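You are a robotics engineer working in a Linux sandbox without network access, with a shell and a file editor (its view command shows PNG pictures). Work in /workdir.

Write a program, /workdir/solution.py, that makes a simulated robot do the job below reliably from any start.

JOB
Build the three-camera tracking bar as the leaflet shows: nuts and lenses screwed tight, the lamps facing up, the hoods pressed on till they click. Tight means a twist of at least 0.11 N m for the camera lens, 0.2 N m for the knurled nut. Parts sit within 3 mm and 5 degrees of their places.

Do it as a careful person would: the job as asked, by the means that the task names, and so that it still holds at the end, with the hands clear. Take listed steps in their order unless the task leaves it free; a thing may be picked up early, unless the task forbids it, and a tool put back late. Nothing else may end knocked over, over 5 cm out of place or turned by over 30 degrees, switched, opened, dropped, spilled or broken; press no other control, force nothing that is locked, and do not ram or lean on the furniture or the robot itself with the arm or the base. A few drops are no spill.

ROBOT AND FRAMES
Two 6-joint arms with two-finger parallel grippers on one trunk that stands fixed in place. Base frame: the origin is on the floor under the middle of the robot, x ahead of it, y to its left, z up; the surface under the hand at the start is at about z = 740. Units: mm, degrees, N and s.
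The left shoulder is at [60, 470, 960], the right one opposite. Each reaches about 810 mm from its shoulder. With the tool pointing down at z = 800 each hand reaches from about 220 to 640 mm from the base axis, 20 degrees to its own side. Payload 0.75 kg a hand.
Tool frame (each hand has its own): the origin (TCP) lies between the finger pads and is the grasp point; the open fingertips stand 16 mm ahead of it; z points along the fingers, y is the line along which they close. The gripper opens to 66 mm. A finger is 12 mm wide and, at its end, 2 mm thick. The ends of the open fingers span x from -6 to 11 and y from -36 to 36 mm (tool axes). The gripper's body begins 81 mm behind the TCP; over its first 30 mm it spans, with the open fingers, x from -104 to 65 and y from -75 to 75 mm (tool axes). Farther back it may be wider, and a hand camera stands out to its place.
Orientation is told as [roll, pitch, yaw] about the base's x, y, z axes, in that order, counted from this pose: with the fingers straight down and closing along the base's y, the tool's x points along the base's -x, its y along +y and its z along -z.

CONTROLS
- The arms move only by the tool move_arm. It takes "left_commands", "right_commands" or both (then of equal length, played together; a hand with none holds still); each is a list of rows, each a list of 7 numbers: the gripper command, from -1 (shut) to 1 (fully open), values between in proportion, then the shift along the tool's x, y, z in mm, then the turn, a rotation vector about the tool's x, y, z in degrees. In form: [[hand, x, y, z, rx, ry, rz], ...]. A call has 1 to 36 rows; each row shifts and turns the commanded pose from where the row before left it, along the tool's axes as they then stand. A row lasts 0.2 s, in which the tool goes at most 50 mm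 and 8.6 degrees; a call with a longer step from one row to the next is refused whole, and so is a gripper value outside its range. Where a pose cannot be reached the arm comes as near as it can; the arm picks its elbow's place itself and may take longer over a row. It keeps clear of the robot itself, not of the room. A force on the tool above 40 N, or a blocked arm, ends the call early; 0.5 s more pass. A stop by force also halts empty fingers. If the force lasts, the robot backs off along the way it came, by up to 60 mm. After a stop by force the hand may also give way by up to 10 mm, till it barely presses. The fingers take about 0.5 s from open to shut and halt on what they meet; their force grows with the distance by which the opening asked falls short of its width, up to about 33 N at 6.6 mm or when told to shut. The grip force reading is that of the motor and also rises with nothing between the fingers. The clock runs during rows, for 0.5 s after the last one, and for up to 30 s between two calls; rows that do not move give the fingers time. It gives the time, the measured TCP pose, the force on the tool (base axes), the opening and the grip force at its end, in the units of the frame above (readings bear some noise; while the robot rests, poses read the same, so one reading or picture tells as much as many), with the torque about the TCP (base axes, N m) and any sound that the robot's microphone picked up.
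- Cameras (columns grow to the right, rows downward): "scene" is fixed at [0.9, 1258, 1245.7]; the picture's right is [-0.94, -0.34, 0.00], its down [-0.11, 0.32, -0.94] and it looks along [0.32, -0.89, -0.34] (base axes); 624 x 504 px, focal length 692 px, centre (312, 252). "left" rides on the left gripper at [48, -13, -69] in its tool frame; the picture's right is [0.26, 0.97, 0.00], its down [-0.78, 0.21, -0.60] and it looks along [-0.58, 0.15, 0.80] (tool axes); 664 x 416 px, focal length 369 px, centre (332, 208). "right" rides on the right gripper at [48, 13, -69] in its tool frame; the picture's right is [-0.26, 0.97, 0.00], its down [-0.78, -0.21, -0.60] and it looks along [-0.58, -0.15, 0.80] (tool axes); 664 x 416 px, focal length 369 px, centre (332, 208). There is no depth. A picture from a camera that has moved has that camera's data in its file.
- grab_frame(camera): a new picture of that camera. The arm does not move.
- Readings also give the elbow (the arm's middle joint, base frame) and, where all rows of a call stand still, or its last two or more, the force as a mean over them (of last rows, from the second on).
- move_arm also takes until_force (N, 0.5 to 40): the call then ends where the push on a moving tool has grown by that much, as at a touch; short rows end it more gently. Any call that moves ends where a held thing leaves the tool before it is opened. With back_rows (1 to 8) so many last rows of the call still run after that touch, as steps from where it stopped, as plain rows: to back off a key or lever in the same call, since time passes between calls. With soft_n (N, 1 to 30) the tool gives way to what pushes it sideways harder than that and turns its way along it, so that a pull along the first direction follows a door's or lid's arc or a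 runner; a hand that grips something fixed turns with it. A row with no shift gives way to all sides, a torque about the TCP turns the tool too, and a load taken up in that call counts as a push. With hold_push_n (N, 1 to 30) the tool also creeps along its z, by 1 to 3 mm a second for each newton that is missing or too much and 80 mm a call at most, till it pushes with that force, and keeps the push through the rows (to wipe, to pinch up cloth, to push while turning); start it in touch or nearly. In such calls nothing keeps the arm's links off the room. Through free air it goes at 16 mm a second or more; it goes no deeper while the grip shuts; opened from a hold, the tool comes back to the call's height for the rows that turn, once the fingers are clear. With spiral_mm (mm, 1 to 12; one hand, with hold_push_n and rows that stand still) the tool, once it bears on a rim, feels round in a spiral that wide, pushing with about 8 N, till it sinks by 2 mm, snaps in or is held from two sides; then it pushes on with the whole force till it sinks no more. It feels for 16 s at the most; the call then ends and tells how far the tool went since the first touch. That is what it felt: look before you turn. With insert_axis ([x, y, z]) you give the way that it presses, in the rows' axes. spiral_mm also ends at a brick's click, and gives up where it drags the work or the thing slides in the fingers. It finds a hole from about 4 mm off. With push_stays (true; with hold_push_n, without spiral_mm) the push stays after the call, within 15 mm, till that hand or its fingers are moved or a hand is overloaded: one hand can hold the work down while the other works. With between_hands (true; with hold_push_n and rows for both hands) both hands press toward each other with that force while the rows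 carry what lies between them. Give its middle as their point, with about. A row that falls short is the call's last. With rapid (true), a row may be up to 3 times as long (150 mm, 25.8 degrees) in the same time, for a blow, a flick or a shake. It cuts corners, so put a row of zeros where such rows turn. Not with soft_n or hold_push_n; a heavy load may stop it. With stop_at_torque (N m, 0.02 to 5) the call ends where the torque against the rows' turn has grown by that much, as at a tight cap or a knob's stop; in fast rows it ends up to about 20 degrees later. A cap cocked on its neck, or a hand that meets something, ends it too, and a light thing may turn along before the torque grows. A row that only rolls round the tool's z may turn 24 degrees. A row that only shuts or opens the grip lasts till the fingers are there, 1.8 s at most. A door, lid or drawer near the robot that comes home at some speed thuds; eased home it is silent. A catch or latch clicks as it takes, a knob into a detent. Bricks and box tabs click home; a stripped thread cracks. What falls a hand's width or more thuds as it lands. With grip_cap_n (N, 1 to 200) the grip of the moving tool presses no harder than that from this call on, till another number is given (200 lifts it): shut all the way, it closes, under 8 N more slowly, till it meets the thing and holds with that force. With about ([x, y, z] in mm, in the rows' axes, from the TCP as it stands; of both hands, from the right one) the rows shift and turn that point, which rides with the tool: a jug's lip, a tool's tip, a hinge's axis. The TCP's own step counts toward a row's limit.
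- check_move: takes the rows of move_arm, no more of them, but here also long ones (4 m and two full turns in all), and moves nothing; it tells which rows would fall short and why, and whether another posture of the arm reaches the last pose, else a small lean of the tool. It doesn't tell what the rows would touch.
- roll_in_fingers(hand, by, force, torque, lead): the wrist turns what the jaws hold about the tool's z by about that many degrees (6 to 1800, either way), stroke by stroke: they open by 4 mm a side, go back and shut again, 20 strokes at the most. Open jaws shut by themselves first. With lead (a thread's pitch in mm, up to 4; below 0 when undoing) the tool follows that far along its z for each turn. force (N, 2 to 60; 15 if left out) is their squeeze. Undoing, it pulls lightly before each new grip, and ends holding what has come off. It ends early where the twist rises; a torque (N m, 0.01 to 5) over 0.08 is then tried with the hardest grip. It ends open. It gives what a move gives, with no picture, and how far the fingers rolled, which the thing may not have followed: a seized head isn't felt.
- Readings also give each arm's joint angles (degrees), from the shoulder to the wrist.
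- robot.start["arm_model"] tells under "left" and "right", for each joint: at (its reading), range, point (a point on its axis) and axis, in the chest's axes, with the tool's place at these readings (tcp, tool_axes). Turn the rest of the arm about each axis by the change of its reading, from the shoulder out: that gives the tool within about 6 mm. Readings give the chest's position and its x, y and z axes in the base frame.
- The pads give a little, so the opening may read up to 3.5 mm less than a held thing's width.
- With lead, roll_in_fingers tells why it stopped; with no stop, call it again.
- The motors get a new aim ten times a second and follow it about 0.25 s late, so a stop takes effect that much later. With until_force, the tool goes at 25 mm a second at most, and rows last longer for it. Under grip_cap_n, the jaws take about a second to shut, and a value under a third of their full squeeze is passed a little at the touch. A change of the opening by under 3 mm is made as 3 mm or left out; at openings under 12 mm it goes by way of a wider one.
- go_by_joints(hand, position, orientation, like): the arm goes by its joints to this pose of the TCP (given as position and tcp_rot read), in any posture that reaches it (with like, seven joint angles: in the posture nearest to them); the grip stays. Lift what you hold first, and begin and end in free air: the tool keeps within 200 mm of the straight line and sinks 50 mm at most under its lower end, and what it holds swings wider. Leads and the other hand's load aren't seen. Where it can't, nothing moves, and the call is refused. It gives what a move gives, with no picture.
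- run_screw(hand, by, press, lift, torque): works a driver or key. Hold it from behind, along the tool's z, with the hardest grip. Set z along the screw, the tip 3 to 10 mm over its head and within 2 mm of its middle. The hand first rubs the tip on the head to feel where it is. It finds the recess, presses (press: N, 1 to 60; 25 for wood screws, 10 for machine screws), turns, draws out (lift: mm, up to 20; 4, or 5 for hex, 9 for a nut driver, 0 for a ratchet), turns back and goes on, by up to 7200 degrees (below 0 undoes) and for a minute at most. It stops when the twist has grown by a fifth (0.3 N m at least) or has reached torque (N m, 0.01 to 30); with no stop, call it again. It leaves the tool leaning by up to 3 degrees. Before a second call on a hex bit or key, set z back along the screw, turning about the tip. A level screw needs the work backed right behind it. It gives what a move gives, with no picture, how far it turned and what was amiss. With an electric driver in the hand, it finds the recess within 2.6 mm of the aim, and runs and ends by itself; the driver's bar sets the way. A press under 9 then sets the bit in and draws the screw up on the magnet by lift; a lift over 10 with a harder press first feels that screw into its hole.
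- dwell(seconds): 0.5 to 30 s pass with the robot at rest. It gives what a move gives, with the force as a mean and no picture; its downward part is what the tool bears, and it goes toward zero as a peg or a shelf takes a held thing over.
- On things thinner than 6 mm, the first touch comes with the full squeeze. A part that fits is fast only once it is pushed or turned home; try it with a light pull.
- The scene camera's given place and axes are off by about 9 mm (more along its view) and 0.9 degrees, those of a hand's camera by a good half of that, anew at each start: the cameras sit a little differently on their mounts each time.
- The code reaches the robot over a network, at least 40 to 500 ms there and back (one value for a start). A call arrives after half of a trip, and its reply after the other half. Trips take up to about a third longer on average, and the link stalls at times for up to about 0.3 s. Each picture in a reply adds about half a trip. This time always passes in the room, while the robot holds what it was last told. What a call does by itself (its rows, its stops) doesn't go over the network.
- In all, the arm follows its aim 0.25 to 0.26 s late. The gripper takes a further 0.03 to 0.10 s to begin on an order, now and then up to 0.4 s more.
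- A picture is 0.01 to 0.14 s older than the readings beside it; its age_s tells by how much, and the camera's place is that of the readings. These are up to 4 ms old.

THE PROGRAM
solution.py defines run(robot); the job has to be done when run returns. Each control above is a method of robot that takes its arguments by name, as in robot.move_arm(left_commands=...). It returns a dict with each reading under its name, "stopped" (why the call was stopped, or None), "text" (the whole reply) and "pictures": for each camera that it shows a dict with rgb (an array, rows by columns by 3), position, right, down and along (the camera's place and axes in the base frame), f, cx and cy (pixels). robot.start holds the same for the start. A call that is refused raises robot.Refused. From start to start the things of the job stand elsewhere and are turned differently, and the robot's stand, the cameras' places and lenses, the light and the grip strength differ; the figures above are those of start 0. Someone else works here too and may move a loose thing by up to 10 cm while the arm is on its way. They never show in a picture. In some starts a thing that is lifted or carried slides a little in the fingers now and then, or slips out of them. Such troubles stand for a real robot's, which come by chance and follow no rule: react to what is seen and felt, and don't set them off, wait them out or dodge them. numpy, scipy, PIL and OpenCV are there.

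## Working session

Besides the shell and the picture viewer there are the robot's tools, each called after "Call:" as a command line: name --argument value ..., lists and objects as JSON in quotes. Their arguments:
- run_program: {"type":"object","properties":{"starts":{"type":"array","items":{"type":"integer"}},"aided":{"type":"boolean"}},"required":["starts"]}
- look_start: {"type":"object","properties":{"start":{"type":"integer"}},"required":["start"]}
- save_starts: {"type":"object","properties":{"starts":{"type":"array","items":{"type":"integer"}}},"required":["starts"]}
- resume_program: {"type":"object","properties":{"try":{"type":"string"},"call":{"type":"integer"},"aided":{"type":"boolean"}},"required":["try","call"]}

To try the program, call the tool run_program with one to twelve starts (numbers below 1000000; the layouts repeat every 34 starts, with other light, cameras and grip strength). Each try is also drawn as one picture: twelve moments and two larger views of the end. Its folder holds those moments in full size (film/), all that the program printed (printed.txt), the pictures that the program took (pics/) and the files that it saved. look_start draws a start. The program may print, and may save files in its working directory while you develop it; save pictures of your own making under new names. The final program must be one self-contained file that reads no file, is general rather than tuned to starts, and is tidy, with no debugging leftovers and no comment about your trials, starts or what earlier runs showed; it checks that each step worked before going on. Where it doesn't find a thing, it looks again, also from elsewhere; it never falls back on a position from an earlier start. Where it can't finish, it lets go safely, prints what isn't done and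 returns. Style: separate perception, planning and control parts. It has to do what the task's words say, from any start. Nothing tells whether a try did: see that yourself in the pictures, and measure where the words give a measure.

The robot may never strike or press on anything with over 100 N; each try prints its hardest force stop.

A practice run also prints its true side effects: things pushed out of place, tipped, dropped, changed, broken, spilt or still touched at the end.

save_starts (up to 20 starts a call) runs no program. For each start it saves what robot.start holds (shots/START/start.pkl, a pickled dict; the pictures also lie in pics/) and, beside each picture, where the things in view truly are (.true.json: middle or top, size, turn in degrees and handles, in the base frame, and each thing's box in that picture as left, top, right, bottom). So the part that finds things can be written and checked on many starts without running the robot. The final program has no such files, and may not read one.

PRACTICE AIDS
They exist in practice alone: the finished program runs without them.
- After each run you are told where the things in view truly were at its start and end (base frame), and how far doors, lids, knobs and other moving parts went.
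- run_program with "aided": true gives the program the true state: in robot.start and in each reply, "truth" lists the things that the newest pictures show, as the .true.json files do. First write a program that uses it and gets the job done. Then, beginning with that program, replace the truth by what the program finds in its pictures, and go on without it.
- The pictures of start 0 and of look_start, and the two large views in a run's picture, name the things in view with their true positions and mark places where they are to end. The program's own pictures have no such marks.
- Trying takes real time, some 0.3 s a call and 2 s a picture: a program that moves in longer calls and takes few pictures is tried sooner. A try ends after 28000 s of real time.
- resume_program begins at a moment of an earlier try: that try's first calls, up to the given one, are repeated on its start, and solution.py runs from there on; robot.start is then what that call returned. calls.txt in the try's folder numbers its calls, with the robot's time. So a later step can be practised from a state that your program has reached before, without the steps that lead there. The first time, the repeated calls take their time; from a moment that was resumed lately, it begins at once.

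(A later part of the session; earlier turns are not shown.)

```bash
cd /workdir && cat src/g_plan.py
```

```text
from f_world import *
# ======================================================================================
# Planning: the leaflet's steps
# ======================================================================================


class Slot:
    """The place of one part on the bar.

    Heights are those of the part's foot over the chassis's: at approach it is clear of everything, at
    entry it meets its counterpart, at landing it rests under a light push, and at seat it is home.
    A part that has to be screwed or pressed home is gripped for it with the TCP at the height grip.
    A threaded one takes so many turns and needs that twist.
    """

    def __init__(self, kind, x, approach, entry, landing, seat, grip=None, turns=0.0, twist=0.0):
        self.kind, self.x, self.grip, self.turns, self.twist = kind, x, grip, turns, twist
        self.approach, self.entry, self.landing, self.seat = approach, entry, landing, seat

    def pose(self, bar, height=0.0):
        return bar.pose @ shift(self.x, 0, height)

    def tool(self, bar, held, rotation, height):
        """The tool's pose, turned about as given, that has the held part over the slot at this height."""
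        goal, period = self.pose(bar, height), self.kind.period
        part = goal[:3, :3].T @ rotation @ held[:3, :3]
        part = turn_between(part[:, 2], Z) @ part
        if period:
            part = turn_about(Z, round(heading(part[:, 0]) / period) * period)
        return goal @ frame(part) @ inverse(held)

    def height_of(self, bar, part):
        return (inverse(self.pose(bar)) @ part.pose)[2, 3]

    def holds(self, bar, part):
        """Whether the part has gone in as far as a push takes it."""
        pose, period = inverse(self.pose(bar)) @ part.pose, self.kind.period
        askew = max(angle_between(pose[:3, 2], Z), abs(wrap(heading(pose[:3, 0]), period)) if period else 0)
        return (part.kind is self.kind and np.linalg.norm(pose[:2, 3]) < 2.6 and askew < (1 if part.kind.long else 5)
                and pose[2, 3] < self.landing + 2.6)


def leaflet():
    """The slots of each step, in the order of building."""
    return [[Slot(CAMERA, x, 38, 19.7, 11, 11) for x in STATIONS],
            [Slot(COVER, 0, 72, 30, 11, 11)],
            [Slot(NUT, x, 78, 60, 51, 44, grip=67, turns=6.5, twist=0.2) for x in STUDS],
            [Slot(LENS, x, 66, 48, 44, 41, grip=69, turns=3.2, twist=0.11) for x in STATIONS],
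            [Slot(RING, x, 93, 75, 45, 44) for x in STATIONS],
            [Slot(HOOD, x, 88, 54, 46, 44, grip=75) for x in STATIONS]]


# ======================================================================================
# Planning: grasps, places, routes and views
# ======================================================================================

FULL_OPENING = 66.0
MAX_STRETCH = 585.0                  # of the arm, from shoulder to wrist
BACK, BACK_SLOPE = 690.0, 0.4        # the leaflet and its carton stand behind this, leaning back
FRONT = 362.0                        # from here on, if not before, the table bears a part
UPRIGHT_SPAN = 581.0                 # how far from the shoulder the hand can stand upright over the bar
LEANS = (0, 10, 20, 30, 40, 50)
RIGHTING_LEANS = ((-30, 45), (-40, 45), (-20, 45), (45, -30), (45, -40), (45, -20))

# What the long things are dragged by: measures for the fingers, and the pose at the +x end.
POCKET = Kind("pocket", 0, None, None, 41.7, 19.7, 12.5, period=180), frame(turn_about(Z, 90), (160, 0, 0))
WEB = Kind("web", 0, None, None, 30.5, 42, 24, period=180), frame(turn_about(Z, 90), (190, 0, 0))
COVER_END = Kind("cover end", 0, None, None, 57.8, 44, 24, period=180), shift(x=190)


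def finger_spheres(opening):
    """Spheres (x, y, z, radius) in the tool frame that stand for the fingers."""
    tips, roots = FINGER_HULLS[0].reshape(2, 4, 3)
    rings = [tips + part * (roots - tips) for part in (0, 0.1, 0.2, 0.35, 0.5, 0.7, 1)]
    points = np.vstack(rings + [(ring + np.roll(ring, 1, 0))[1::2] / 2 for ring in rings] + [FINGER_HULLS[1]])
    points = np.vstack([(points + opening / 2 * Y) * (1, side, 1) for side in (-1, 1)])
    return np.c_[points, np.zeros(len(points))]


def hand_spheres(arm, opening):
    body = itertools.product(np.linspace(-96, 57, 9), np.linspace(-67, 67, 8), (-89, -125), (12,))
    camera = np.r_[carry(arm.calibration.mount, -8 * Z), 20]
    return np.vstack([finger_spheres(opening), list(body), camera, (0, 0, -170, 60), (0, 0, -230, 60)])


def part_spheres(part, held):
    points = part.shape.points[::2]
    return np.c_[carry(held, points), np.zeros(len(points))]


def view_pose(arm, target, distance, yaw, lean):
    """The tool's pose from which the hand camera sees the target between the fingers."""
    rotation = hand_axes(yaw, lean)
    way = rotation @ unit((-0.33, 0.08 * arm.sign, 0.94))
    return frame(rotation, target - distance * way - rotation @ arm.calibration.mount[:3, 3])


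def rest_pose(arm):
    return frame(hand_axes(0), (330, 450 * arm.sign, 930))


def bearing(arm, place):
    return heading(place - arm.chain.shoulder)


def span(arm, places):
    return np.linalg.norm(places[..., :2] - arm.chain.shoulder[:2], axis=-1)


def strain(arm, tool):
    """A cost for poses near the end of the arm's reach, or with the wrist turned far round."""
    away = abs(wrap(heading(tool[:3, 1]) - 90 - bearing(arm, tool[:3, 3])))
    return 0.5 * max(0.0, arm.chain.stretch(tool) - 555) + 0.05 * away


class Grasp:
    """A way to take a thing by a handle (a small part is its own). held is the thing's pose in the tool frame.

    With twist, the fingers meet it askew by that angle, which is good enough for dragging it.
    """

    def __init__(self, arm, thing, handle, yaw, lean, twist=0.0):
        self.arm, self.thing, self.lean, self.twist, self.width = arm, thing, lean, twist, handle.kind.width
        self.opening = FULL_OPENING if twist else min(FULL_OPENING, self.width + 15)
        rotation, kind = hand_axes(yaw + twist, lean), handle.kind
        height = kind.width if handle.lying else kind.height
        tip = max(3.5, height / 2 - 10) if handle.lying else kind.tip
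        position = handle.middle - rotation @ (3.5, 0, 17.2 - min(9, (height - tip) / 2))
        position[2] = handle.middle[2] - height / 2 + tip - (FINGER_HULLS[0][:2] @ rotation.T)[:, 2].min()
        self.origin, self.planned = thing.at(thing.levelled()), frame(rotation, position)
        self.held = inverse(self.planned) @ self.origin.pose
        self.cost = 0.6 * abs(lean) + 2 * abs(twist) + strain(arm, self.planned)

    def tool(self):
        """The tool's pose for the thing as last seen."""
        return self.thing.levelled() @ inverse(self.held)

    def held_from(self, tool):
        """The thing's pose in the tool frame once the fingers have closed on it at this pose."""
        return shift(y=(inverse(self.tool()) @ tool)[1, 3]) @ inverse(tool) @ self.thing.levelled()


class Move:
    """A grasp, and the tool's pose at the end: the thing is carried there, perhaps into a slot, or dragged."""

    def __init__(self, grasp, tool, slot=None, drags=False):
        self.grasp, self.tool, self.slot, self.drags = grasp, tool, slot, drags


def resting_tool(part, held, rotation, spot):
    """The tool's pose, turned as given, at which the held part touches the table over the spot."""
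    pose = frame(rotation) @ held
    lowest = min(carry(pose, body.corners())[:, 2].min() for body, _ in part.shape.solids)
    middle = part.at(pose).middle
    return frame(rotation, (spot[0] - middle[0], spot[1] - middle[1], TABLE - min(lowest, pose[2, 3])))


class Planner:
    """Chooses how to take things, where to put them, and the ways between. It moves nothing."""

    def __init__(self, world, arms):
        self.world, self.arms = world, arms
        self.views = []

    # Room and reach

    @property
    def front(self):
        return min(FRONT, self.world.nearest_x)

    def room(self, tool, spheres, but=None, back=BACK):
        """The least gap between the spheres and everything around. Finger tips may come near the table."""
        points, radii = carry(tool, spheres[:, :3]), spheres[:, 3]
        heights, back = points[:, 2] - TABLE, max(back, tool[0, 3] + 35)
        gaps = [heights + 8 * (radii == 0), (back + BACK_SLOPE * heights - points[:, 0]) * 0.93]
        gaps += [thing.distance(points) for thing in self.world.things
                 if (but is None or thing is not but.original) and thing.distance(tool[None, :3, 3])[0] < 260]
        return (np.min(gaps, axis=0) - radii).min()

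    def possible(self, arm, tool, spheres, but=None, margin=4.0):
        return (arm.chain.stretch(tool) <= MAX_STRETCH and self.room(tool, spheres, but) >= margin
                and arm.posture(tool) is not None)

    def lifted(self, arm, tool, spheres, height):
        """The pose above this one that has all spheres that high, drawn in if the arm is too short for it."""
        lowest = (carry(tool, spheres[:, :3])[:, 2] - spheres[:, 3]).min()
        tool = moved(tool, max(0.0, TABLE + height - lowest) * Z)
        return moved(tool, -max(0.0, arm.chain.stretch(tool) - MAX_STRETCH - 10) * level(bearing(arm, tool[:3, 3])))

    def route(self, arm, goal, joints, spheres, but=None):
        """The lowest free way to a goal, as postures: over the start, perhaps a detour, and over the goal."""
        options, back = [], max(arm.pose[0, 3], goal[0, 3]) + 35
        for detour in ([], [arm.posture(rest_pose(arm))]):
            for height in (22, 45, 70, 95, 125):
                postures = [arm.joints_for(self.lifted(arm, arm.pose, spheres, height), arm.joints), *detour,
                            arm.joints_for(self.lifted(arm, goal, spheres, height), joints)]
                room = np.inf
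                for a, b in zip(postures, postures[1:]):
                    weighted = np.abs(b - a) @ (600, 600, 400, 250, 250, 130)
                    for posture in np.linspace(a, b, 2 + int(weighted / 25)):
                        tool = arm.calibration.tool(posture)
                        lowest = carry(tool, spheres[:, :3])[:, 2].min() - TABLE
                        room = min(room, lowest, self.room(tool, spheres, but, max(BACK, back)))
                if room > 12:
                    return postures
                options.append((room, postures))
        return max(options, key=lambda option: option[0])[1]

    # Grasps

    def grasps(self, part, leans=LEANS, twists=(0,), arms=None, facing=None):
        """The best free grasp for each arm and lean, cheapest first."""
        if part.lying:
            yaws = heading(part.pose[:3, 2]) + np.array([0, 180])
        else:
            yaws = heading(part.pose[:3, 0]) + np.arange(0, 360, part.kind.period or 15)
            twists = twists if part.kind.period == 90 else (0,)
        found = []
        for arm, lean in itertools.product(arms or self.arms, leans):
            if span(arm, part.middle) < MAX_STRETCH + 10 + WRIST_TO_TCP * np.sin(np.radians(abs(lean))):
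                found += self.first_free([Grasp(arm, part, part, yaw, lean, twist) for twist in twists
                                          for yaw in (yaws if facing is None else [facing(lean)])])
        return sorted(found, key=lambda grasp: grasp.cost)

    def first_free(self, grasps):
        for margin in (9.0, 4.0):
            for grasp in sorted(grasps, key=lambda grasp: grasp.cost):
                if self.possible(grasp.arm, grasp.planned, hand_spheres(grasp.arm, grasp.opening), grasp.thing, margin):
                    grasp.cost += 3 * (9 - margin)
                    return [grasp]
        return []

    # Moves of one part

    def fitting(self, part, slot):
        """Takes an upright part straight to its slot."""
        bar = self.world.bar
        if part.tilt > 45:
            return None
        for grasp in self.grasps(part, (20, 30) if part.kind.long else LEANS[:3]):
            arm, spheres = grasp.arm, hand_spheres(grasp.arm, grasp.opening)
            tools = [slot.tool(bar, grasp.held, hand_axes(yaw, grasp.lean), slot.landing)
                     for yaw in range(-180, 180, min(part.kind.period, 90) or 15)]
            for tool in sorted(tools, key=lambda tool: strain(arm, tool) + 0.1 * abs(wrap(heading(tool[:3, 1]) - 90))):
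                if (self.possible(arm, tool, spheres[spheres[:, 2] < 8], part, 3.0)
                        and arm.chain.stretch(moved(tool, (slot.approach - slot.landing) * Z)) < MAX_STRETCH + 10):
                    return Move(grasp, tool, slot)
        return None

    def righting_ways(self, part):
        """To stand a lying part up, the hand leans one way to take it and the other way to set it down."""
        top, ways = heading(part.pose[:3, 2]), []
        for before, after in RIGHTING_LEANS if part.lying else ():
            for grasp in self.grasps(part, (before,), facing=lambda lean: top + 180 * (lean > 0)):
                grasp.cost += 2.0 * abs(75 - abs(after - before)) - 0.6 * abs(before) + 20 * (before > 0)
                ways.append((grasp, after))
        return ways

    def moving(self, part, server, **wishes):
        """Sets a part down elsewhere: upright if that can be done, else resting as it does now."""
        return (self.best_move(part, self.righting_ways(part), server, **wishes)
                or self.best_move(part, [(grasp, grasp.lean) for grasp in self.grasps(part)], server, **wishes)
                or self.pulling(part))

    def pulling(self, part):
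        """Drags a part that can't be taken squarely a little way toward the arm."""
        for grasp in self.grasps(part, twists=(-40, -28, -15, 15, 28, 40)):
            for length, away in itertools.product((60, 40, 25), (0, 30, -30, 60, -60)):
                goal = moved(grasp.origin.pose, -length * level(bearing(grasp.arm, part.middle) + away))
                if self.can_drag(grasp, goal) and all(self.is_free(twin, 6) for twin in self.sweep(part, goal)[1:]):
                    return Move(grasp, goal @ inverse(grasp.held), drags=True)
        return None

    def best_move(self, part, ways, server, then=None, keep_off=(), aside=False):
        """The cheapest of the ways (a grasp and the lean at the end) to a free spot that suits the arm server.

        then tells whether the part would stand well there; aside prefers spots away from the middle.
        """
        spots = np.array([(x, y, TABLE + 8) for x in np.arange(self.front, 620, 15)
                          for y in range(-460, 461, 20)])
        others = [thing for thing in self.world.things if thing is not part.original] + list(keep_off)
        gaps = np.min([thing.distance(spots) for thing in others], axis=0) - part.radius
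        reach = span(server, spots)
        ways_gone = np.linalg.norm(spots - part.middle, axis=1)
        costs = (1.2 * np.maximum(0, 45 - gaps) + 0.6 * np.maximum(0, reach - 550) + 0.3 * np.maximum(0, 330 - reach)
                 + 0.04 * ways_gone
                 + 0.3 * aside * np.maximum(0, 320 - np.abs(spots[:, 1])))
        options = []
        for grasp, lean in ways:
            near = span(grasp.arm, spots) < MAX_STRETCH - 5 + WRIST_TO_TCP * np.sin(np.radians(abs(lean)))
            cost = costs + grasp.cost + 0.4 * np.maximum(0, span(grasp.arm, spots) - 3.3 * abs(lean) - 555)
            options += [(cost[i], grasp, lean, spots[i]) for i in np.flatnonzero(near & (gaps > 8) & (ways_gone > 60 * aside))]
        fallback = None
        for _, grasp, lean, spot in sorted(options, key=lambda option: option[0])[:120]:
            for tool in itertools.islice(self.set_downs(grasp, lean, spot), 9 if part.lying else 2):
                result = part.at(part.at(tool @ grasp.held).levelled())
                if self.righting_ways(result) if result.lying else then is None or then(result):
                    return Move(grasp, tool)
                if fallback is None and (result.lying != part.lying or np.linalg.norm(spot - part.middle) > 60):
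                    fallback = Move(grasp, tool)
        return fallback

    def set_downs(self, grasp, lean, spot):
        arm, spheres = grasp.arm, hand_spheres(grasp.arm, grasp.opening)
        tools = [resting_tool(grasp.thing, grasp.held, hand_axes(yaw, lean), spot) for yaw in range(0, 360, 20)]
        for tool in sorted(tools, key=lambda tool: strain(arm, tool)):
            if self.possible(arm, tool, spheres, grasp.thing, 8.0):
                yield tool

    def stowing(self, grasp, held):
        """The tool's pose that puts a held part back down, as near as may be to where it came from."""
        part, origin = grasp.thing, grasp.origin
        spots = origin.middle + np.array([(x, y, 0) for x in range(-120, 121, 20) for y in range(-200, 201, 20)])
        spheres = hand_spheres(grasp.arm, grasp.opening)
        for spot in sorted(spots, key=lambda spot: np.linalg.norm(spot - origin.middle)):
            tool = resting_tool(part, held, origin.pose[:3, :3] @ grasp.held[:3, :3].T, spot)
            if (spot[0] > self.front - 5 and self.is_free(part.at(tool @ held), 12)
                    and self.possible(grasp.arm, tool, spheres, part)):
                return tool
        return origin.pose @ inverse(held)

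    def is_free(self, part, margin):
        points = carry(part.pose, part.shape.points)
        return all(thing.distance(points).min() > margin for thing in self.world.things if thing is not part.original)

    def server(self, slot):
        """The arm that can stand upright over a slot."""
        return min(self.arms, key=lambda arm: span(arm, slot.pose(self.world.bar)[:3, 3]))

    def fetching(self, slots):
        """The next move toward filling one of the slots, the hardest first."""
        parts = self.world.loose(slots[0].kind)
        if parts[0].kind is COVER:
            return self.fitting(parts[0], slots[0]) or self.dragging(parts[0], self.cover_goal(parts[0], slots[0]))
        slot = max(slots, key=lambda slot: abs(slot.x) / 100 + min(span(self.server(slot), part.middle) for part in parts))
        parts.sort(key=lambda part: span(self.server(slot), part.middle))
        for part in parts:
            move = self.fitting(part, slot)
            if move:
                return move
        for part in parts:
            move = self.moving(part, self.server(slot), then=lambda result: self.fitting(result, slot))
            if move:
                return move
        return self.clearing(self.neighbours(parts[0]), parts[:1])

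    def neighbours(self, thing):
        others = [part for part in self.world.parts if not part.kind.long and part is not thing]
        return sorted(others, key=lambda part: thing.distance(part.middle[None])[0])[:3]

    def clearing(self, parts, keep_off):
        """A move that takes one of these parts away from those things."""
        for part in parts:
            move = self.moving(part, self.arms[0 if part.middle[1] > 0 else 1], keep_off=keep_off, aside=True)
            if move:
                return move
        return None

    # Dragging the long things

    def sweep(self, thing, goal):
        """The thing at poses along its straight way to the goal."""
        count = 2 + int(np.linalg.norm(goal[:3, 3] - thing.pose[:3, 3]) / 25)
        return [thing.at(between(thing.pose, goal, part)) for part in np.linspace(0, 1, count)]

    def in_the_way(self, thing, goal):
        sweep, found = self.sweep(thing, goal), []
        for part in self.world.parts:
            gaps = [twin.distance(np.r_[part.middle[:2], TABLE + 8][None])[0] - part.radius for twin in sweep]
            if not part.kind.long and min(gaps) < min(14, gaps[0] - 1):
                found.append(part)
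        return found

    def bar_goal(self):
        """Where the bar has to go, or None if it may stay.

        One arm or the other must stand upright over each slot, and parts pass from arm to arm in front of it.
        """
        def suits(pose, spare):
            places = carry(pose, np.outer(STATIONS + STUDS, X))
            return (np.min([span(arm, places) for arm in self.arms], axis=0).max() < UPRIGHT_SPAN - spare
                    and pose[0, 3] > self.front + 70 + spare / 2 and abs(pose[0, 0]) < 0.15)

        bar = self.world.bar
        if suits(bar.pose, 0):
            return None
        goals = [on_table(x, y, 90 * np.sign(bar.pose[1, 0])) for x in range(377, 440, 10) for y in (-120, -40, 40, 120)]
        return min((goal for goal in goals if suits(goal, 8)), key=lambda goal: self.effort(bar, goal))

    def effort(self, thing, goal):
        return np.linalg.norm(goal[:3, 3] - thing.pose[:3, 3]) + 150 * len(self.in_the_way(thing, goal))

    def cover_goal(self, cover, slot):
        """The nearest place behind the bar from which the cover can be fitted."""
        goals = [on_table(self.world.bar.pose[0, 3] + x, y, 90 * np.sign(cover.pose[1, 0]))
                 for x in range(90, 171, 20) for y in range(-240, 241, 20)]
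        goals = [goal for goal in goals if min(span(arm, goal[:3, 3]) for arm in self.arms) < MAX_STRETCH + 50]
        goals.sort(key=lambda goal: self.effort(cover, goal))
        return next((goal for goal in goals if self.fitting(cover.at(goal), slot)), goals[0])

    def can_drag(self, grasp, goal):
        spheres = hand_spheres(grasp.arm, grasp.opening)
        return all(self.possible(grasp.arm, twin.pose @ inverse(grasp.held), spheres, grasp.thing)
                   for twin in self.sweep(grasp.thing, goal))

    def dragging(self, thing, goal):
        """Clears the way of a long thing, or if it is clear, drags it by one end, all or half of the way."""
        blockers = self.in_the_way(thing, goal)
        kind, offset = WEB if thing.kind is COVER else COVER_END if self.world.fitted_count(COVER) else POCKET
        handles = [Thing(kind, thing.levelled() @ frame(turn_about(Z, end)) @ offset) for end in (0, 180)]
        grasps = [Grasp(arm, thing, handle, heading(handle.pose[:3, 0]) + facing, lean)
                  for handle in handles for arm in self.arms for facing in (0, 180) for lean in LEANS]
        for share in () if blockers else (1.0, 0.5):
            end = between(thing.pose, moved(goal, (thing.pose[2, 3] - TABLE) * Z), share)
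            for grasp in sorted(grasps, key=lambda grasp: grasp.cost):
                if self.can_drag(grasp, end):
                    return Move(grasp, end @ inverse(grasp.held), drags=True)
        return self.clearing(blockers or self.neighbours(thing), self.sweep(thing, goal))

    # Views

    def calibration_view(self, arm, middle, number):
        """One of a few unlike views of the chassis, leaning out as far as it takes to reach it."""
        aside, distance, yaw, lean = ((60, 380, -10, 5), (90, 230, -45, 0), (130, 200, 15, 0), (110, 300, -20, -15),
                                      (40, 400, -50, 30))[number]
        for extra in range(0, 45, 3):
            tool = view_pose(arm, middle + arm.sign * (aside + extra) * Y, distance, arm.sign * yaw, lean + extra)
            if self.possible(arm, tool, hand_spheres(arm, FULL_OPENING), margin=20):
                return tool
        return None

    def list_views(self, arm, picture):
        """Lists where this arm can look from and which cells it then sees, given one of its pictures."""
        for x, y, away, lean in itertools.product((320, 430, 540, 660), (-30, 120, 270, 410, 540), (-30, 30), (-15, 5, 25)):
            target = np.array([x, arm.sign * y, TABLE + 10])
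            tool = view_pose(arm, target, 300, bearing(arm, target) + away, lean)
            if tool[0, 3] < 560 and arm.chain.stretch(tool) < MAX_STRETCH and arm.posture(tool) is not None:
                self.views.append((arm, tool, self.world.in_view(picture, tool @ arm.calibration.mount)))

    def best_view(self, weights):
        """The arm and pose that show most of the cells that weigh most. A view just taken counts less."""
        def worth(view):
            arm, tool, cells = view
            way = np.linalg.norm(tool[:3, 3] - arm.pose[:3, 3])
            return weights[cells].sum() * (0.3 if way < 30 else 1 / (1 + way / 2000))
        return max(self.views, key=worth)[:2]
```

```bash
cd /workdir && cat src/h_arm.py src/j_job.py
```

```text
from g_plan import *
# ======================================================================================
# Control: the arms
# ======================================================================================

ROW_SHIFT, ROW_TURN, ROW_ROLL, ROWS_PER_CALL = 46.0, 8.0, 23.9, 36
FRICTION_BAND = np.radians([0.33, 0.62, 0.36, 0.08, 0.03, 0.1])       # how far each joint trails its aim
STIFFNESS = np.degrees([1200, 3600, 3300, 1200, 1200, 500])           # of each joint, N mm per radian
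FULL_GRIP = 200


class Setback(Exception):
    """A step did not go as planned; the job looks again and tries anew."""


def eased(length):
    """Fractions of a way that takes length rows at full speed, with a gentle start and end."""
    count = max(2, int(np.ceil(length)) + 3)
    speeds = np.minimum(np.minimum(np.arange(count) + 1.0, np.arange(count, 0, -1) - 0.5) / 2.5, 1.0)
    return np.cumsum(speeds) / speeds.sum()


def rows_between(a, b, speed=ROW_SHIFT, swing=ROW_TURN):
    step = step_of(inverse(a) @ b)
    return max(np.linalg.norm(step[:3]) / speed, np.degrees(np.linalg.norm(step[3:])) / swing)


class Arm:
    """One arm with its hand and camera. Poses are true poses: the calibration is applied here.

    A joint only moves once its aim leads it by more than its friction band, so every move is
    planned as a path of joint angles, one for each row, and each joint's aim is put ahead by that band.
    """

    def __init__(self, rig, side):
        start = rig.robot.start
        self.rig, self.side, self.sign = rig, side, 1 if side == "left" else -1
        self.chain = Chain(start["arm_model"][side], frame(np.transpose(start["chest axes"]), start["chest position"]))
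        self.read(start)
        mount = inverse(self.chain.pose(self.joints)) @ camera_pose(start["pictures"][side])
        self.calibration = Calibration(self.chain, mount)
        self.aim, self.grip = self.joints, FULL_OPENING
        self.load, self.held = None, None        # the part carried, and its pose in the tool frame

    def read(self, reply):
        told = frame(orientation(*reply[self.side + "_tcp_rot"]), reply[self.side + "_position"])
        self.joints = self.chain.nearest(told, self.chain.angles(reply[self.side + "_joint angles"]))
        self.opening = reply[self.side + "_opening"]
        self.twist = -told[:3, 2] @ reply[self.side + "_moment"]

    @property
    def pose(self):
        return self.calibration.tool(self.joints)

    @property
    def jacobian(self):
        return self.chain.pose_and_jacobian(self.joints + self.calibration.offsets)[1]

    def posture(self, pose):
        joints = self.chain.posture(pose)
        return None if joints is None else joints - self.calibration.offsets

    def joints_for(self, pose, near):
        return self.chain.nearest(pose, near + self.calibration.offsets) - self.calibration.offsets

    def look(self):
        shot = self.rig.robot.grab_frame(camera=self.side)["pictures"][self.side]
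        self.joints = self.chain.nearest(camera_pose(shot) @ inverse(self.calibration.given_mount), self.joints)
        return Picture(shot, self.pose @ self.calibration.mount, finger_hulls(self.pose, self.opening))

    # Paths and rows

    def line(self, joints, goal, speed=ROW_SHIFT, swing=ROW_TURN):
        path, start = [joints], self.calibration.tool(joints)
        for part in eased(rows_between(start, goal, speed, swing)):
            path.append(self.joints_for(between(start, goal, part), path[-1]))
        return path[1:]

    def arc(self, start, goal):
        marks = [self.chain.pose(joints) for joints in np.linspace(start, goal, 9)]
        length = 8 * max(rows_between(a, b) for a, b in zip(marks, marks[1:]))
        return [start + part * (goal - start) for part in eased(length)]

    def aims(self, path):
        """The aims that draw the joints along a path against their friction."""
        lead, passed, aims = np.clip(self.aim - self.joints, -FRICTION_BAND, FRICTION_BAND), self.joints, []
        for joints in path:
            moves = np.abs(joints - passed) > np.radians(0.03)
            lead = np.where(moves, np.sign(joints - passed) * FRICTION_BAND, lead)
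            passed = np.where(moves, joints, passed)
            aims.append(joints + lead)
        return aims

    def play(self, aims, **options):
        steps, before = [], self.chain.pose(self.aim)
        for aim in aims:
            pose = self.chain.pose(aim)
            marks = [between(before, pose, part) for part in np.linspace(0, 1, int(rows_between(before, pose, 49, 8.5)) + 2)]
            steps += [step_of(inverse(a) @ b) for a, b in zip(marks, marks[1:])]
            before = pose
        stopped = self.send([(*step[:3], *np.degrees(step[3:])) for step in steps], aims[-1], **options)
        if stopped:
            raise Setback(stopped)

    def send(self, steps, aim, **options):
        """Sends the steps that lead to this aim, and returns why they were stopped, if they were."""
        rows = np.c_[np.full(len(steps), 2 * self.grip / FULL_OPENING - 1), steps].tolist()
        for first in range(0, len(rows), ROWS_PER_CALL):
            stopped = self.rig.move(**{self.side + "_commands": rows[first:first + ROWS_PER_CALL]}, **options)
            if stopped:
                self.aim = self.joints
                return stopped
        self.aim = aim
        return None

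    def follow(self, path, free=True):
        """Goes along a path. In free air no joint then is farther from its aim than its band."""
        self.play(self.aims(path + path[-1:]))
        if free:
            self.aim = self.joints + np.clip(self.aim - self.joints, -FRICTION_BAND, FRICTION_BAND)

    # Moves

    def glide(self, goal, speed=ROW_SHIFT, swing=ROW_TURN, free=True):
        self.follow(self.line(self.joints, goal, speed, swing), free)

    def wrist_step(self, x, y, yaw):
        """The turn of the wrist's joints that shifts the tool sideways and turns it about the vertical."""
        return np.r_[np.zeros(3), np.linalg.lstsq(self.jacobian[[0, 1, 5], 3:], (x, y, yaw), rcond=None)[0]]

    def settle(self, goal, within=0.5, tries=5):
        """Brings the tool to a nearby pose. The big joints move in jerks, so the wrist does the last bit."""
        for _ in range(tries):
            now, jacobian = self.pose, self.jacobian
            gap = np.r_[goal[:3, 3] - now[:3, 3], rotvec_of(goal[:3, :3] @ now[:3, :3].T)]
            step = 0.8 * self.wrist_step(*gap[[0, 1, 5]])
            left = gap - jacobian @ step
            if abs(left[2]) > 2.5 or np.linalg.norm(left[3:]) > np.radians(0.8):
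                step = np.linalg.solve(jacobian, gap)
            elif np.linalg.norm(gap[:2]) < within and abs(gap[5]) < np.radians(0.7 * within):
                return
            length = rows_between(now, self.calibration.tool(self.joints + step), 5, 2) - 1
            self.follow([self.joints + part * step for part in eased(length)])

    def pressing_aim(self, force):
        """The aim at which the tool, held up where it is, pushes straight down with that force."""
        torques = -force * self.jacobian[2]
        return self.joints + torques / STIFFNESS + FRICTION_BAND * np.clip(torques / (60 * force), -1, 1)

    def press(self, force):
        aim = self.pressing_aim(force)
        self.play([self.aim + part * (aim - self.aim) for part in (0.25, 0.5, 0.75, 1, 1)])

    def wiggle(self, force, radius, lever):
        """Feels round for a hole while pressing, and turns to and fro by as much at that lever."""
        aim, angles = self.pressing_aim(force), np.linspace(0, 4 * np.pi, 21)
        sizes = radius * np.minimum(1, np.minimum(angles, angles[::-1]) / 1.5)
        self.play([aim + size * self.wrist_step(np.cos(angle), np.sin(angle), np.sin(2.5 * angle) / lever)
                   for angle, size in zip(angles, sizes)])

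    def relax(self):
        """Takes the push off the tool."""
        self.play([(self.aim + self.joints) / 2, self.joints])

    def roll_to(self, angle, rate=ROW_ROLL, **options):
        """Turns the last joint to this angle in degrees; screwing in lowers it. True if it was stopped."""
        by = np.degrees(self.aim[5]) - angle
        count = int(abs(by) / rate) + 1
        steps = [(0, 0, 0, 0, 0, by / count)] * count + [(0,) * 6]
        return bool(self.send(steps, np.r_[self.aim[:5], np.radians(angle)], **options))

    def open_to(self, opening):
        self.grip = min(opening, FULL_OPENING)
        self.play([self.aim] * 3)

    def close(self, force=FULL_GRIP):
        self.grip = 0.0
        self.play([self.aim] * 5, grip_cap_n=force)


class Rig:
    """The robot with both of its arms, and what its microphone has heard."""

    def __init__(self, robot):
        self.robot, self.heard = robot, ""
        self.arms = Arm(self, "left"), Arm(self, "right")

    def move(self, **arguments):
        try:
            reply = self.robot.move_arm(**arguments)
        except self.robot.Refused as refusal:
            raise Setback(f"a move was refused: {refusal}") from refusal
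        for arm in self.arms:
            arm.read(reply)
        self.heard += " ".join(line for line in reply["text"].splitlines() if line.startswith("heard"))
        return reply["stopped"]
from i_skills import *
# ======================================================================================
# The job
# ======================================================================================

PATIENCE = 30            # views without finding anything new
MOVES_PER_SLOT = 24


class Stuck(Exception):
    """The job can't be finished."""


class Job:
    def __init__(self, robot):
        self.rig, self.world = Rig(robot), World()
        self.planner = Planner(self.world, self.rig.arms)
        self.skills = Skills(self.rig, self.world, self.planner)
        self.steps, self.views_left = leaflet(), PATIENCE

    def open_slots(self, slots):
        return [slot for slot in slots if slot not in self.world.fitted]

    def calibrate(self):
        """Learns each arm's errors from its finger tips and from unlike views of the chassis."""
        calibrations, kept = [arm.calibration for arm in self.rig.arms], []
        middle, place = None, 0
        for arm in self.rig.arms:
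            calibration = arm.calibration
            for number in range(15):
                if number >= 5 and len(calibration.sightings) >= 4:
                    break
                guess = np.array([490, (0, 180, -180)[number % 3], TABLE + 10])
                tool = self.planner.calibration_view(arm, guess if middle is None else middle,
                                                     number % 5 if calibration.sightings else 4 * (number % 2))
                if tool is None:
                    continue
                self.skills.travel(arm, tool)
                picture = arm.look()
                if len(calibration.finger_fits) < 3:
                    calibration.finger_fits += filter(None, [find_fingers(picture, calibration.given_mount, arm.opening)])
                    calibrate([calibration])
                    picture.free = ~picture.placed(arm.pose @ calibration.mount).covered(finger_hulls(arm.pose, arm.opening), 5)
                fit = find_chassis(picture)
                if fit and fit.count > 250:
                    seen = (picture.pose @ fit.pose)[:3, 3] + 10 * Z
                    place += bool(calibration.sightings and np.linalg.norm(seen - middle) > 30)
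                    calibration.sightings.append((arm.joints, fit, place))
                    calibrate([calibration])
                    middle = (arm.pose @ calibration.mount @ fit.pose)[:3, 3] + 10 * Z
                kept.append((calibration, arm.joints, picture))
            if not (calibration.sightings and calibration.finger_fits):
                raise Stuck(f"the {arm.side} camera finds no chassis")
            self.planner.list_views(arm, picture)
        calibrate(calibrations)
        for calibration, joints, picture in kept:
            self.world.notice(picture.placed(calibration.tool(joints) @ calibration.mount))

    def build(self):
        for slots in self.steps:
            moves = 0
            while self.open_slots(slots):
                try:
                    moves += self.advance(self.open_slots(slots))
                except Setback as setback:
                    moves += 1
                    print(f"Trying anew: {setback}.")
                    self.recover()
                if moves > MOVES_PER_SLOT * (len(slots) + 1):
                    raise Stuck("too many tries")

    def recover(self):
        for arm in self.rig.arms:
            try:
                self.skills.recover(arm)
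            except Setback as setback:
                print(f"While getting the {arm.side} hand clear: {setback}.")

    def advance(self, slots):
        """Does the next thing that the state of the table calls for. Returns the number of moves made."""
        world, planner, skills, kind = self.world, self.planner, self.skills, slots[0].kind
        if world.missing() and self.views_left:
            self.search()
            return 0
        if world.bar.pose is None or not world.loose(kind):
            raise Stuck(f"no {'chassis' if world.bar.pose is None else kind.name} is found")
        loaded = [arm for arm in self.rig.arms if arm.load]
        placed = [(part, slot) for slot in slots for part in world.loose(kind) if slot.holds(world.bar, part)]
        if loaded:
            skills.put_down(loaded[0], planner.stowing(skills.grasp, loaded[0].held))
        elif placed and not placed[0][1].grip:
            self.record(*placed[0])
        elif (goal := planner.bar_goal()) is not None:
            self.make(planner.dragging(world.bar, goal))
        elif placed:
            skills.fasten(*placed[0])
            self.record(*placed[0])
        else:
            self.make(planner.fetching(slots))
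        self.views_left = PATIENCE
        return 1

    def search(self):
        known = len(self.world.things)
        self.views_left -= 1
        self.skills.view(*self.planner.best_view(self.world.unsearched))
        if len(self.world.things) > known:
            self.views_left = max(self.views_left, PATIENCE // 2)

    def record(self, part, slot):
        self.world.fit(part, slot)
        self.rig.heard = ""

    def make(self, move):
        if move is None:
            raise Stuck("no part can be taken as the things lie")
        self.skills.make(move)

    def finish(self):
        """Leaves nothing in the hands, takes them away, and tells what isn't done."""
        for arm in self.rig.arms:
            try:
                if arm.load:
                    self.skills.put_down(arm, self.planner.stowing(self.skills.grasp, arm.held))
                self.skills.park(arm)
            except Setback as setback:
                print(f"While taking the {arm.side} hand away: {setback}.")
        left = [slot.kind.name for slots in self.steps for slot in self.open_slots(slots)]
        print("Not fitted: " + ", ".join(left) + "." if left else "The tracking bar is built.")


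def run(robot):
    job = Job(robot)
    try:
        job.calibrate()
        job.build()
    except (Stuck, Setback) as reason:
        print(f"Giving up: {reason}.")
        job.recover()
    job.finish()
```

```bash
cd /workdir && cat src/i_skills.py dev/hooks.py src/head.txt tools/build.py
```

```text
from h_arm import *
# ======================================================================================
# Control: handling the parts, checked by sight and touch
# ======================================================================================

STAND_OFF = 45.0         # how far the hand stays back to look at a thing
STROKE = 160.0           # of the wrist, either way, when screwing


class Skills:
    def __init__(self, rig, world, planner):
        self.rig, self.world, self.planner = rig, world, planner
        self.grasp = None            # of the part that is carried

    # Seeing

    def look(self, arm, *needed):
        """Brings the world up to date from a picture, which has to show the needed things."""
        self.check_load(arm)
        picture = arm.look()
        if arm.load:
            self.measure_load(arm, picture)
        self.world.notice(picture, arm.load)
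        for thing in needed:
            if not (thing.fresh and thing in self.world.things):
                if thing in self.world.things and thing is not arm.load:
                    self.world.lose(thing)
                raise Setback(f"the {thing.kind.name} is not seen where it should be")

    def measure_load(self, arm, picture):
        """Finds how the part sits in the fingers, between which it may have slid or swung."""
        part, tool, fits = arm.load, arm.pose, []
        part.pose = tool @ arm.held
        hiders = self.world.in_front(picture, part)
        for mm, degrees, slide in ((2.5, 5, 0), (6, 15, 10)):
            fits.append(sight(picture, part.shape, part.pose, spread((mm, 0.6, mm), (1.5, degrees, 1.5)),
                              tool[:3, :3], slide, hiders))
            if fits[-1].support > 0.85:
                break
        fit = max(fits, key=lambda fit: fit.support)
        part.fresh = fit.support > GOOD_SUPPORT
        if part.fresh:
            part.pose, arm.held = fit.pose, inverse(tool) @ fit.pose

    def check_load(self, arm):
        if arm.load and arm.opening < self.grasp.width - 8:
            part, arm.load = arm.load, None
            self.world.lose(part.at(arm.pose @ arm.held))
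            raise Setback(f"the {part.kind.name} has slipped out of the fingers")

    # Getting about

    def travel(self, arm, goal):
        for other in self.rig.arms:
            if other is not arm:
                self.park(other)
        self.go(arm, goal)

    def park(self, arm):
        if np.linalg.norm(arm.pose[:3, 3] - rest_pose(arm)[:3, 3]) > 40:
            self.go(arm, rest_pose(arm))

    def go(self, arm, goal):
        joints = arm.posture(goal)
        if joints is None:
            raise Setback("a pose is out of reach")
        spheres = hand_spheres(arm, arm.opening if arm.load else max(arm.grip, arm.opening))
        if arm.load:
            spheres = np.vstack([spheres, part_spheres(arm.load, arm.held)])
        postures = self.planner.route(arm, goal, joints, spheres, arm.load)
        path = arm.line(arm.joints, arm.calibration.tool(postures[0])) if (postures[0] != arm.joints).any() else []
        for start, end in zip(postures, postures[1:]):
            path += arm.arc(start, end)
        if rows_between(arm.calibration.tool(path[-1]), goal) > 0.02:
            path += arm.line(path[-1], goal, speed=25)
        arm.follow(path)
        self.check_load(arm)

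    def view(self, arm, tool):
        if not arm.load:
            arm.grip = FULL_OPENING
        self.travel(arm, tool)
        self.look(arm)

    # Taking and leaving

    def take(self, grasp):
        """Closes the fingers on a thing, and returns its pose in the tool frame."""
        arm, planned, name = grasp.arm, grasp.planned, grasp.thing.kind.name
        arm.grip = min(FULL_OPENING, grasp.opening + 10)
        self.travel(arm, planned @ shift(z=-STAND_OFF))
        self.look(arm, grasp.thing)
        tool = grasp.tool()
        if (rows_between(planned, tool, 20, 15) > 1 or arm.chain.stretch(tool) > MAX_STRETCH + 10
                or self.planner.room(tool, hand_spheres(arm, grasp.opening), grasp.thing) < 1):
            raise Setback(f"the {name} lies otherwise than planned for")
        arm.grip = grasp.opening
        path = arm.line(arm.joints, tool @ shift(z=8 - STAND_OFF), speed=10)
        arm.follow(path + arm.line(path[-1], tool, speed=10))
        arm.settle(tool, 1.0, 2)
        held = grasp.held_from(arm.pose)
        arm.close()
        if not -5 < arm.opening - grasp.width < 3 + abs(grasp.twist) / 2:
            self.let_go(arm)
            raise Setback(f"the fingers did not close on the {name} as they should")
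        return held

    def make(self, move):
        grasp, arm = move.grasp, move.grasp.arm
        held = self.take(grasp)
        if move.drags:
            return self.drag(arm, grasp.thing, held, move.tool @ grasp.held)
        arm.load, arm.held, self.grasp = grasp.thing, held, grasp
        if move.slot:
            return self.insert(arm, move.slot, move.tool[:3, :3])
        return self.put_down(arm, move.tool)

    def let_go(self, arm):
        arm.relax()
        arm.open_to(max(arm.opening + 16, 46))
        if arm.load:
            arm.load.pose, arm.load = arm.pose @ arm.held, None
        arm.glide(arm.pose @ shift(z=-STAND_OFF), speed=20)

    def put_down(self, arm, tool):
        """Sets the part on the table under this pose, where a light push also lays it flat."""
        part = arm.load
        spot = part.at(tool @ arm.held).middle
        self.travel(arm, moved(tool, 25 * Z))
        self.look(arm)
        tool = resting_tool(part, arm.held, tool[:3, :3], spot)
        if not self.planner.is_free(part.at(tool @ arm.held), 3):
            raise Setback(f"the place for the {part.kind.name} is not free")
        arm.glide(tool, speed=5, free=False)
        arm.press(3)
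        self.let_go(arm)
        part.pose = part.kind.resting(part.middle, heading(part.pose[:3, 2]), 90) if part.lying else part.levelled()
        self.look(arm, part)

    def drag(self, arm, thing, held, goal):
        arm.glide(goal @ inverse(held), speed=12, swing=1.5, free=False)
        thing.pose = arm.pose @ held
        self.let_go(arm)
        self.look(arm, thing)

    # Fitting

    def insert(self, arm, slot, rotation):
        """Brings the part over its slot by sight, lowers it in, and lets go once it is seen to be in."""
        part, bar = arm.load, self.world.bar

        def tool(height):
            return slot.tool(bar, arm.held, rotation, height)

        if part.kind.long:       # it would hide the chassis from the camera
            self.travel(arm, moved(tool(slot.approach), 65 * X))
            self.look(arm, bar, part)
        self.travel(arm, tool(slot.approach))
        for _ in range(3):
            self.align(arm, slot, tool)
            self.lower(arm, slot, tool)
            self.look(arm, bar, part)
            if slot.holds(bar, part):
                self.let_go(arm)
                return self.look(arm, bar, part)
            arm.relax()
            arm.glide(moved(arm.pose, max(8, slot.entry + 8 - slot.height_of(bar, part)) * Z), speed=6)
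        raise Setback(f"the {part.kind.name} does not go in")

    def align(self, arm, slot, tool):
        part, bar = arm.load, self.world.bar
        for attempt in range(4):
            self.look(arm, bar, part)
            goal = tool(slot.entry + 6)
            spheres = hand_spheres(arm, self.grasp.opening)
            if arm.posture(goal) is None or self.planner.room(tool(slot.landing), spheres[spheres[:, 2] < 8], part) < 0:
                raise Setback(f"the {part.kind.name} sits too askew in the fingers")
            gap = np.abs(carry(goal @ arm.held, part.shape.points) - carry(part.pose, part.shape.points)).max(0)
            if attempt and gap[:2].max() < 0.7 and gap[2] < 4:
                return
            arm.settle(goal)

    def lower(self, arm, slot, tool):
        """Lowers the part, first past its entry and then to its landing, and wiggles it where it is held up."""
        part, bar = arm.load, self.world.bar

        def short_of(height):
            return slot.height_of(bar, part.at(arm.pose @ arm.held)) > height + 2

        for height in sorted({max(slot.entry - 9, slot.landing), slot.landing}, reverse=True):
            arm.glide(tool(height - 1), speed=4, free=False)
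            if short_of(height) or height == slot.landing:
                arm.press(4)
            for radius in (1.5, 2.5, 3.5):
                if short_of(height):
                    arm.wiggle(4, radius, 200 if part.kind.long else 40)
            if short_of(height):
                return

    def fasten(self, part, slot):
        """Screws or presses home a part that rests in its slot, with the hand upright over it."""
        arm, bar = self.planner.server(slot), self.world.bar
        over = slot.pose(bar, slot.grip + 35)[:3, 3]
        arm.grip = min(FULL_OPENING, part.kind.width + 20)
        self.travel(arm, frame(hand_axes(bearing(arm, over)), over))
        self.look(arm, bar, part)
        if not slot.holds(bar, part):
            raise Setback(f"the {part.kind.name} does not rest in its place")
        arm.glide(self.upright_over(arm, part, slot), speed=8)
        if slot.turns:
            self.screw(arm, part, slot)
        else:
            self.click(arm, part, slot)
        self.let_go(arm)
        part.pose = moved(part.pose, (slot.seat - slot.height_of(bar, part)) * Z)
        self.look(arm, bar, part)
        if slot.height_of(bar, part) > slot.seat + 2.5:
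            raise Setback(f"the {part.kind.name} is not home")

    def upright_over(self, arm, part, slot):
        rotation = arm.pose[:3, :3]
        return frame(turn_between(rotation[:, 2], -Z) @ rotation,
                     (*part.middle[:2], slot.pose(self.world.bar, slot.grip)[2, 3]))

    def click(self, arm, part, slot):
        arm.settle(self.upright_over(arm, part, slot), 0.7, 3)
        arm.close()
        for force in (8, 15, 21, 27, 32):
            if "snap" in self.rig.heard or "click" in self.rig.heard:
                return
            arm.press(force)
        if "snap" not in self.rig.heard:
            raise Setback(f"the {part.kind.name} did not click")

    def screw(self, arm, part, slot):
        """Runs the part down in light strokes till it binds, then tightens it."""
        opening, strokes, bound = arm.grip, int(slot.turns * 180 / STROKE) + 1, False
        for stroke in range(strokes + 5):
            arm.roll_to(STROKE)
            if bound or stroke % 3 == 0:
                self.look(arm, self.world.bar, part)
            arm.settle(self.upright_over(arm, part, slot), 0.7, 3)
            if bound or stroke > strokes:
                if self.tighten(arm, slot):
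                    return
            else:
                arm.close(20)
            arm.press(3)
            bound = arm.roll_to(-STROKE, 16, stop_at_torque=0.12)
            arm.relax()
            arm.open_to(opening)
        raise Setback(f"the {part.kind.name} does not get tight")

    def tighten(self, arm, slot):
        """Turns on with the hardest grip, in small steps. True once the twist is well over what is asked.

        The wrist's own friction changes with its angle, so the same steps are first made with the hand open.
        """
        angles, idle, twists = STROKE - np.arange(4, 33, 4), [], []
        for angle in angles:
            arm.roll_to(angle)
            idle.append(arm.twist)
        arm.roll_to(STROKE)
        arm.close()
        arm.press(4)
        for angle, friction in zip(angles, idle):
            arm.roll_to(angle)
            twists.append(arm.twist - friction)
            if len(twists) > 1 and min(twists[-2:]) > 1.6 * slot.twist:
                return True
        return np.sort(twists)[-4:].mean() > 1.15 * slot.twist

    def recover(self, arm):
        """Gets a hand clear after a setback. A part that it carries stays in it."""
        if arm.load and arm.opening < self.grasp.width - 8:
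            part, arm.load = arm.load, None
            self.world.lose(part.at(arm.pose @ arm.held))
        if arm.load:
            arm.relax()
        elif arm.grip == 0:
            self.let_go(arm)
# ---- development hooks (not part of the final program) ----
import pickle as _pk, time as _time, traceback as _tb, os as _os
np.set_printoptions(precision=1,suppress=True,linewidth=220)
class _D: f=None;n=0;t=0;truth=[];pic=0;job=None;reply=None;t0=_time.time()
def say(*a):
    _D.f=_D.f or open('out.txt','w');print(*a,file=_D.f,flush=True)
class _Robot:
    def __init__(s,r): s.r=r;s.start=r.start;s.Refused=r.Refused
    def __getattr__(s,n):
        def f(**k):
            _D.n+=1;r=getattr(s.r,n)(**k);_D.t=r.get('t',_D.t)
            if n=='grab_frame': _D.truth=r.get('truth') or []
            else: _D.reply=r
            h=[l for l in r['text'].split('\n') if l.startswith('heard')]
            if h or r.get('stopped'): say('      !!',_D.n,h,(r.get('stopped') or '')[:160])
            return r
        return f
def _tr(thing):
    k=thing.kind.name.split()[-1];c=[t for t in _D.truth if t['name'].split()[-1]==k]
    if not c or thing.pose is None: return None
    return min(c,key=lambda t:np.linalg.norm(np.array(t['centre'][:2])-thing.middle[:2]))
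def _desc(thing):
    if thing.pose is None: return thing.kind.name+' lost'
    t=_tr(thing);s=f"{thing.kind.name.split()[-1]}{'' if thing.fresh else '(stale)'} s{getattr(thing,'support',0):.2f} {thing.middle} y{heading(thing.pose[:3,2 if thing.lying else 0]):.1f} t{thing.tilt:.1f}"
    return s+(f" |T {t['centre']} y{t['yaw']} t{t['tilt']}" if t else '')
def _snap(pic,tag,things):
    _D.pic+=1;im=(255*(pic.colour[...,::-1]*.72).clip(0,1)**.7).astype('uint8').copy();back=inverse(pic.pose)
    for th in things:
        if th.pose is None: continue
        e=Edges(pic,th.shape,back@th.pose,[(s,back@p) for s,p in _D.job.world.in_front(pic,th)])
        for p in e.pixels: cv2.circle(im,tuple(np.round(p*16).astype(int)),8,(0,255,255) if th.fresh else (255,0,255),-1,cv2.LINE_AA,4)
    cv2.putText(im,f'{_D.n} {tag}',(4,16),0,.55,(255,0,0),2);cv2.imwrite(f'd{_D.n:04d}.jpg',im)
def _wrap(cls,name,before=None,after=None):
    old=getattr(cls,name)
    def new(s,*a,**k):
        if before: before(s,*a,**k)
        r=old(s,*a,**k)
        if after: after(s,r,*a,**k)
        return r
    setattr(cls,name,new)
_notice=World.notice
def _n(w,pic,held=None):
    before=list(w.things);_notice(w,pic,held);_D.last=pic
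    for t in before:
        if t not in w.things: say('    - gone',_desc(t))
    for t in w.things:
        if t not in before: say('    + new',_desc(t))
World.notice=_n
_sight=sight
def sight(picture,shape,guess,*a,**k):
    f=_sight(picture,shape,guess,*a,**k);_D.fits.append((f.pose,f.support));return f
_D.fits=[]
_look=Skills.look
def _l(s,arm,*needed):
    _D.fits=[];_D.last=None
    try: _look(s,arm,*needed)
    finally:
        if _D.last is not None:
            for t in s.world.things:
                t.support=next((v for p,v in _D.fits if p is t.pose),0)
            shown=list(dict.fromkeys([*needed,*([arm.load] if arm.load else [])]))
            say(f'    look {_D.n} {arm.side[0]}',' ; '.join(map(_desc,shown)))
            b=s.world.bar
            for t in shown:
                if t is not b and b in shown and b.pose is not None:
                    r=inverse(b.pose)@t.pose;T,B=_tr(t),_tr(b);x=''
                    if T and B:
                        d=np.array(T['centre'])-B['centre'];x=f"T {b.pose[:3,:3].T[:2,:2]@d[:2]} {T['foot_top_z'][0]-740}"
                    say('         rel',r[:3,3],f'tilt {angle_between(r[:3,2],Z):.1f} yaw {wrap(heading(r[:3,0]),t.kind.period or 1e-3):.2f}',x,*(['held',arm.held[:3,3],f'open {arm.opening}'] if t is arm.load else []))
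            _snap(_D.last,_tb.extract_stack()[-2].name,s.world.things)
Skills.look=_l
def _force(a): return np.array(_D.reply[a.side+'_ft_force'])
_wrap(Skills,'make',lambda s,m:say(f'  MOVE {m.grasp.arm.side} {m.grasp.thing.kind.name} {m.grasp.thing.middle} lean {m.grasp.lean} twist {m.grasp.twist} yaw {heading(m.grasp.planned[:3,1])-90:.0f} ->',('slot',m.slot.x) if m.slot else 'drag' if m.drags else 'down',m.grasp.thing.at(m.tool@m.grasp.held).middle,f'yaw {heading(m.tool[:3,1])-90:.0f}'))
_wrap(Skills,'take',after=lambda s,r,g:say('    taken open',g.arm.opening,'off',step_of(inverse(g.tool())@g.arm.pose)[:3],'F',_force(g.arm)))
_wrap(Skills,'fasten',lambda s,p,slot:say('  FASTEN',p.kind.name,slot.x))
def _h(a):
    b=_D.job.world.bar
    return (inverse(b.pose)@a.pose@(a.held if a.load else np.eye(4)))[:3,3] if b.pose is not None else ''
_wrap(Arm,'press',lambda a,f:setattr(_D,'h',_h(a)),lambda a,r,f:say(f'      press {f}',_D.h,'->',_h(a),'F',_force(a)))
_wrap(Arm,'wiggle',after=lambda a,r,f,rad,l:say(f'      wiggle {rad} ->',_h(a),'F',_force(a)))
_wrap(Arm,'settle',lambda a,*x,**k:setattr(_D,'n0',_D.n),lambda a,r,g,*x,**k:say(f'      settle {_D.n-_D.n0} calls',a.pose[:3,3]-g[:3,3]))
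def _r(a,r,angle,*x,**k):
    if angle<0: say(f'      stroke {np.degrees(a.joints[5]):.0f} stop {r} twist {a.twist:.2f}',_h(a),'F',_force(a),a.opening)
    elif angle<STROKE: _D.tw.append(round(float(a.twist),2))
_wrap(Arm,'roll_to',after=_r)
_wrap(Skills,'tighten',lambda *a:setattr(_D,'tw',[]),lambda s,r,a,slot:say('      tighten',r,_D.tw[:8],'net',[round(x-y,2) for x,y in zip(_D.tw[8:],_D.tw)]))
_SHARED={k.name:k for k in (CHASSIS,COVER,*SMALL_KINDS)};_SHARED.update({k.name+'.s':k.shape for k in list(_SHARED.values())})
class _P(_pk.Pickler):
    def persistent_id(s,o):
        if isinstance(o,_Robot): return 'robot'
        if isinstance(o,type) and globals().get(o.__name__) is o and o.__module__==Job.__module__: return 'class '+o.__name__
        return next((k for k,v in _SHARED.items() if v is o),None) if isinstance(o,(Kind,Shape)) else None
def _adv(job,slots):
    say(f'== call {_D.n} t {_D.t:.0f} real {_time.time()-_D.t0:.0f} step {slots[0].kind.name} x{len(slots)} missing',[k.name for k in job.world.missing()])
    _os.makedirs('state',exist_ok=True)
    with open(f'state/{_D.n}.pkl','wb') as f: _P(f).dump(job)
_wrap(Job,'advance',_adv)
_wrap(Job,'recover',lambda j:say('  SETBACK',_tb.format_exc().strip().split('\n')[-1][:200]))
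def _cal(j,r):
    for a in j.rig.arms: say('cal',a.side,len(a.calibration.finger_fits),[(f.count,round(f.support,2),p) for _,f,p in a.calibration.sightings],np.degrees(a.calibration.offsets),a.calibration.values[6:9])
_wrap(Job,'calibrate',after=_cal)
_run=run
def run(robot):
    robot=_Robot(robot)
    try:
        if RESUME:
            class U(_pk.Unpickler):
                def persistent_load(s,k): return robot if k=='robot' else globals()[k[6:]] if k.startswith('class ') else _SHARED[k]
            job=U(open(f'/workdir/runs/{RESUME[0]}/state/{RESUME[1]}.pkl','rb')).load();_D.job=job;_D.n=int(RESUME[1])
            for a,b in zip(sum(job.steps,[]),sum(leaflet(),[])): a.__dict__.update(b.__dict__)
            Job.__init__=lambda s,r:setattr(s,'__dict__',job.__dict__);Job.calibrate=lambda s:None
        else: _wrap(Job,'__init__',after=lambda j,r,x:setattr(_D,'job',j))
        _run(robot)
    except BaseException:
        say(_tb.format_exc());raise
    finally: say(f'END calls {_D.n} t {_D.t:.0f} real {_time.time()-_D.t0:.0f}')
"""Builds the three-camera tracking bar.

Perception fits edge models of the parts to the hand cameras' pictures and keeps a model of the table.
Planning chooses grasps, places and routes in that model. Control moves the soft arms, corrects them by
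sight, and checks each step. The job looks at the model anew before every move, so a part that was moved,
or has slipped, is found again and dealt with like any other.
"""
import copy
import itertools

import cv2
import numpy as np
from scipy import ndimage, optimize
from scipy.spatial.transform import Rotation
"python tools/build.py [dev [RUN CALL]] -> solution.py"
import glob,re,sys
HEAD=open('/workdir/src/head.txt').read()
parts=[]
for f in sorted(glob.glob('/workdir/src/[a-z]_*.py')):
    lines=[l for l in open(f).read().split('\n') if not re.match(r'(from \S+ import|import) ',l)]
    parts.append('\n'.join(lines).strip('\n'))
text=HEAD+'\n\n'+'\n\n\n'.join(parts)+'\n'
if len(sys.argv)>1:
    text+='\n\nRESUME=%r\n'%(sys.argv[2:] or None)+open('/workdir/dev/hooks.py').read()
open('/workdir/solution.py','w').write(text);compile(text,'solution.py','exec');print(text.count('\n'),'lines')
```

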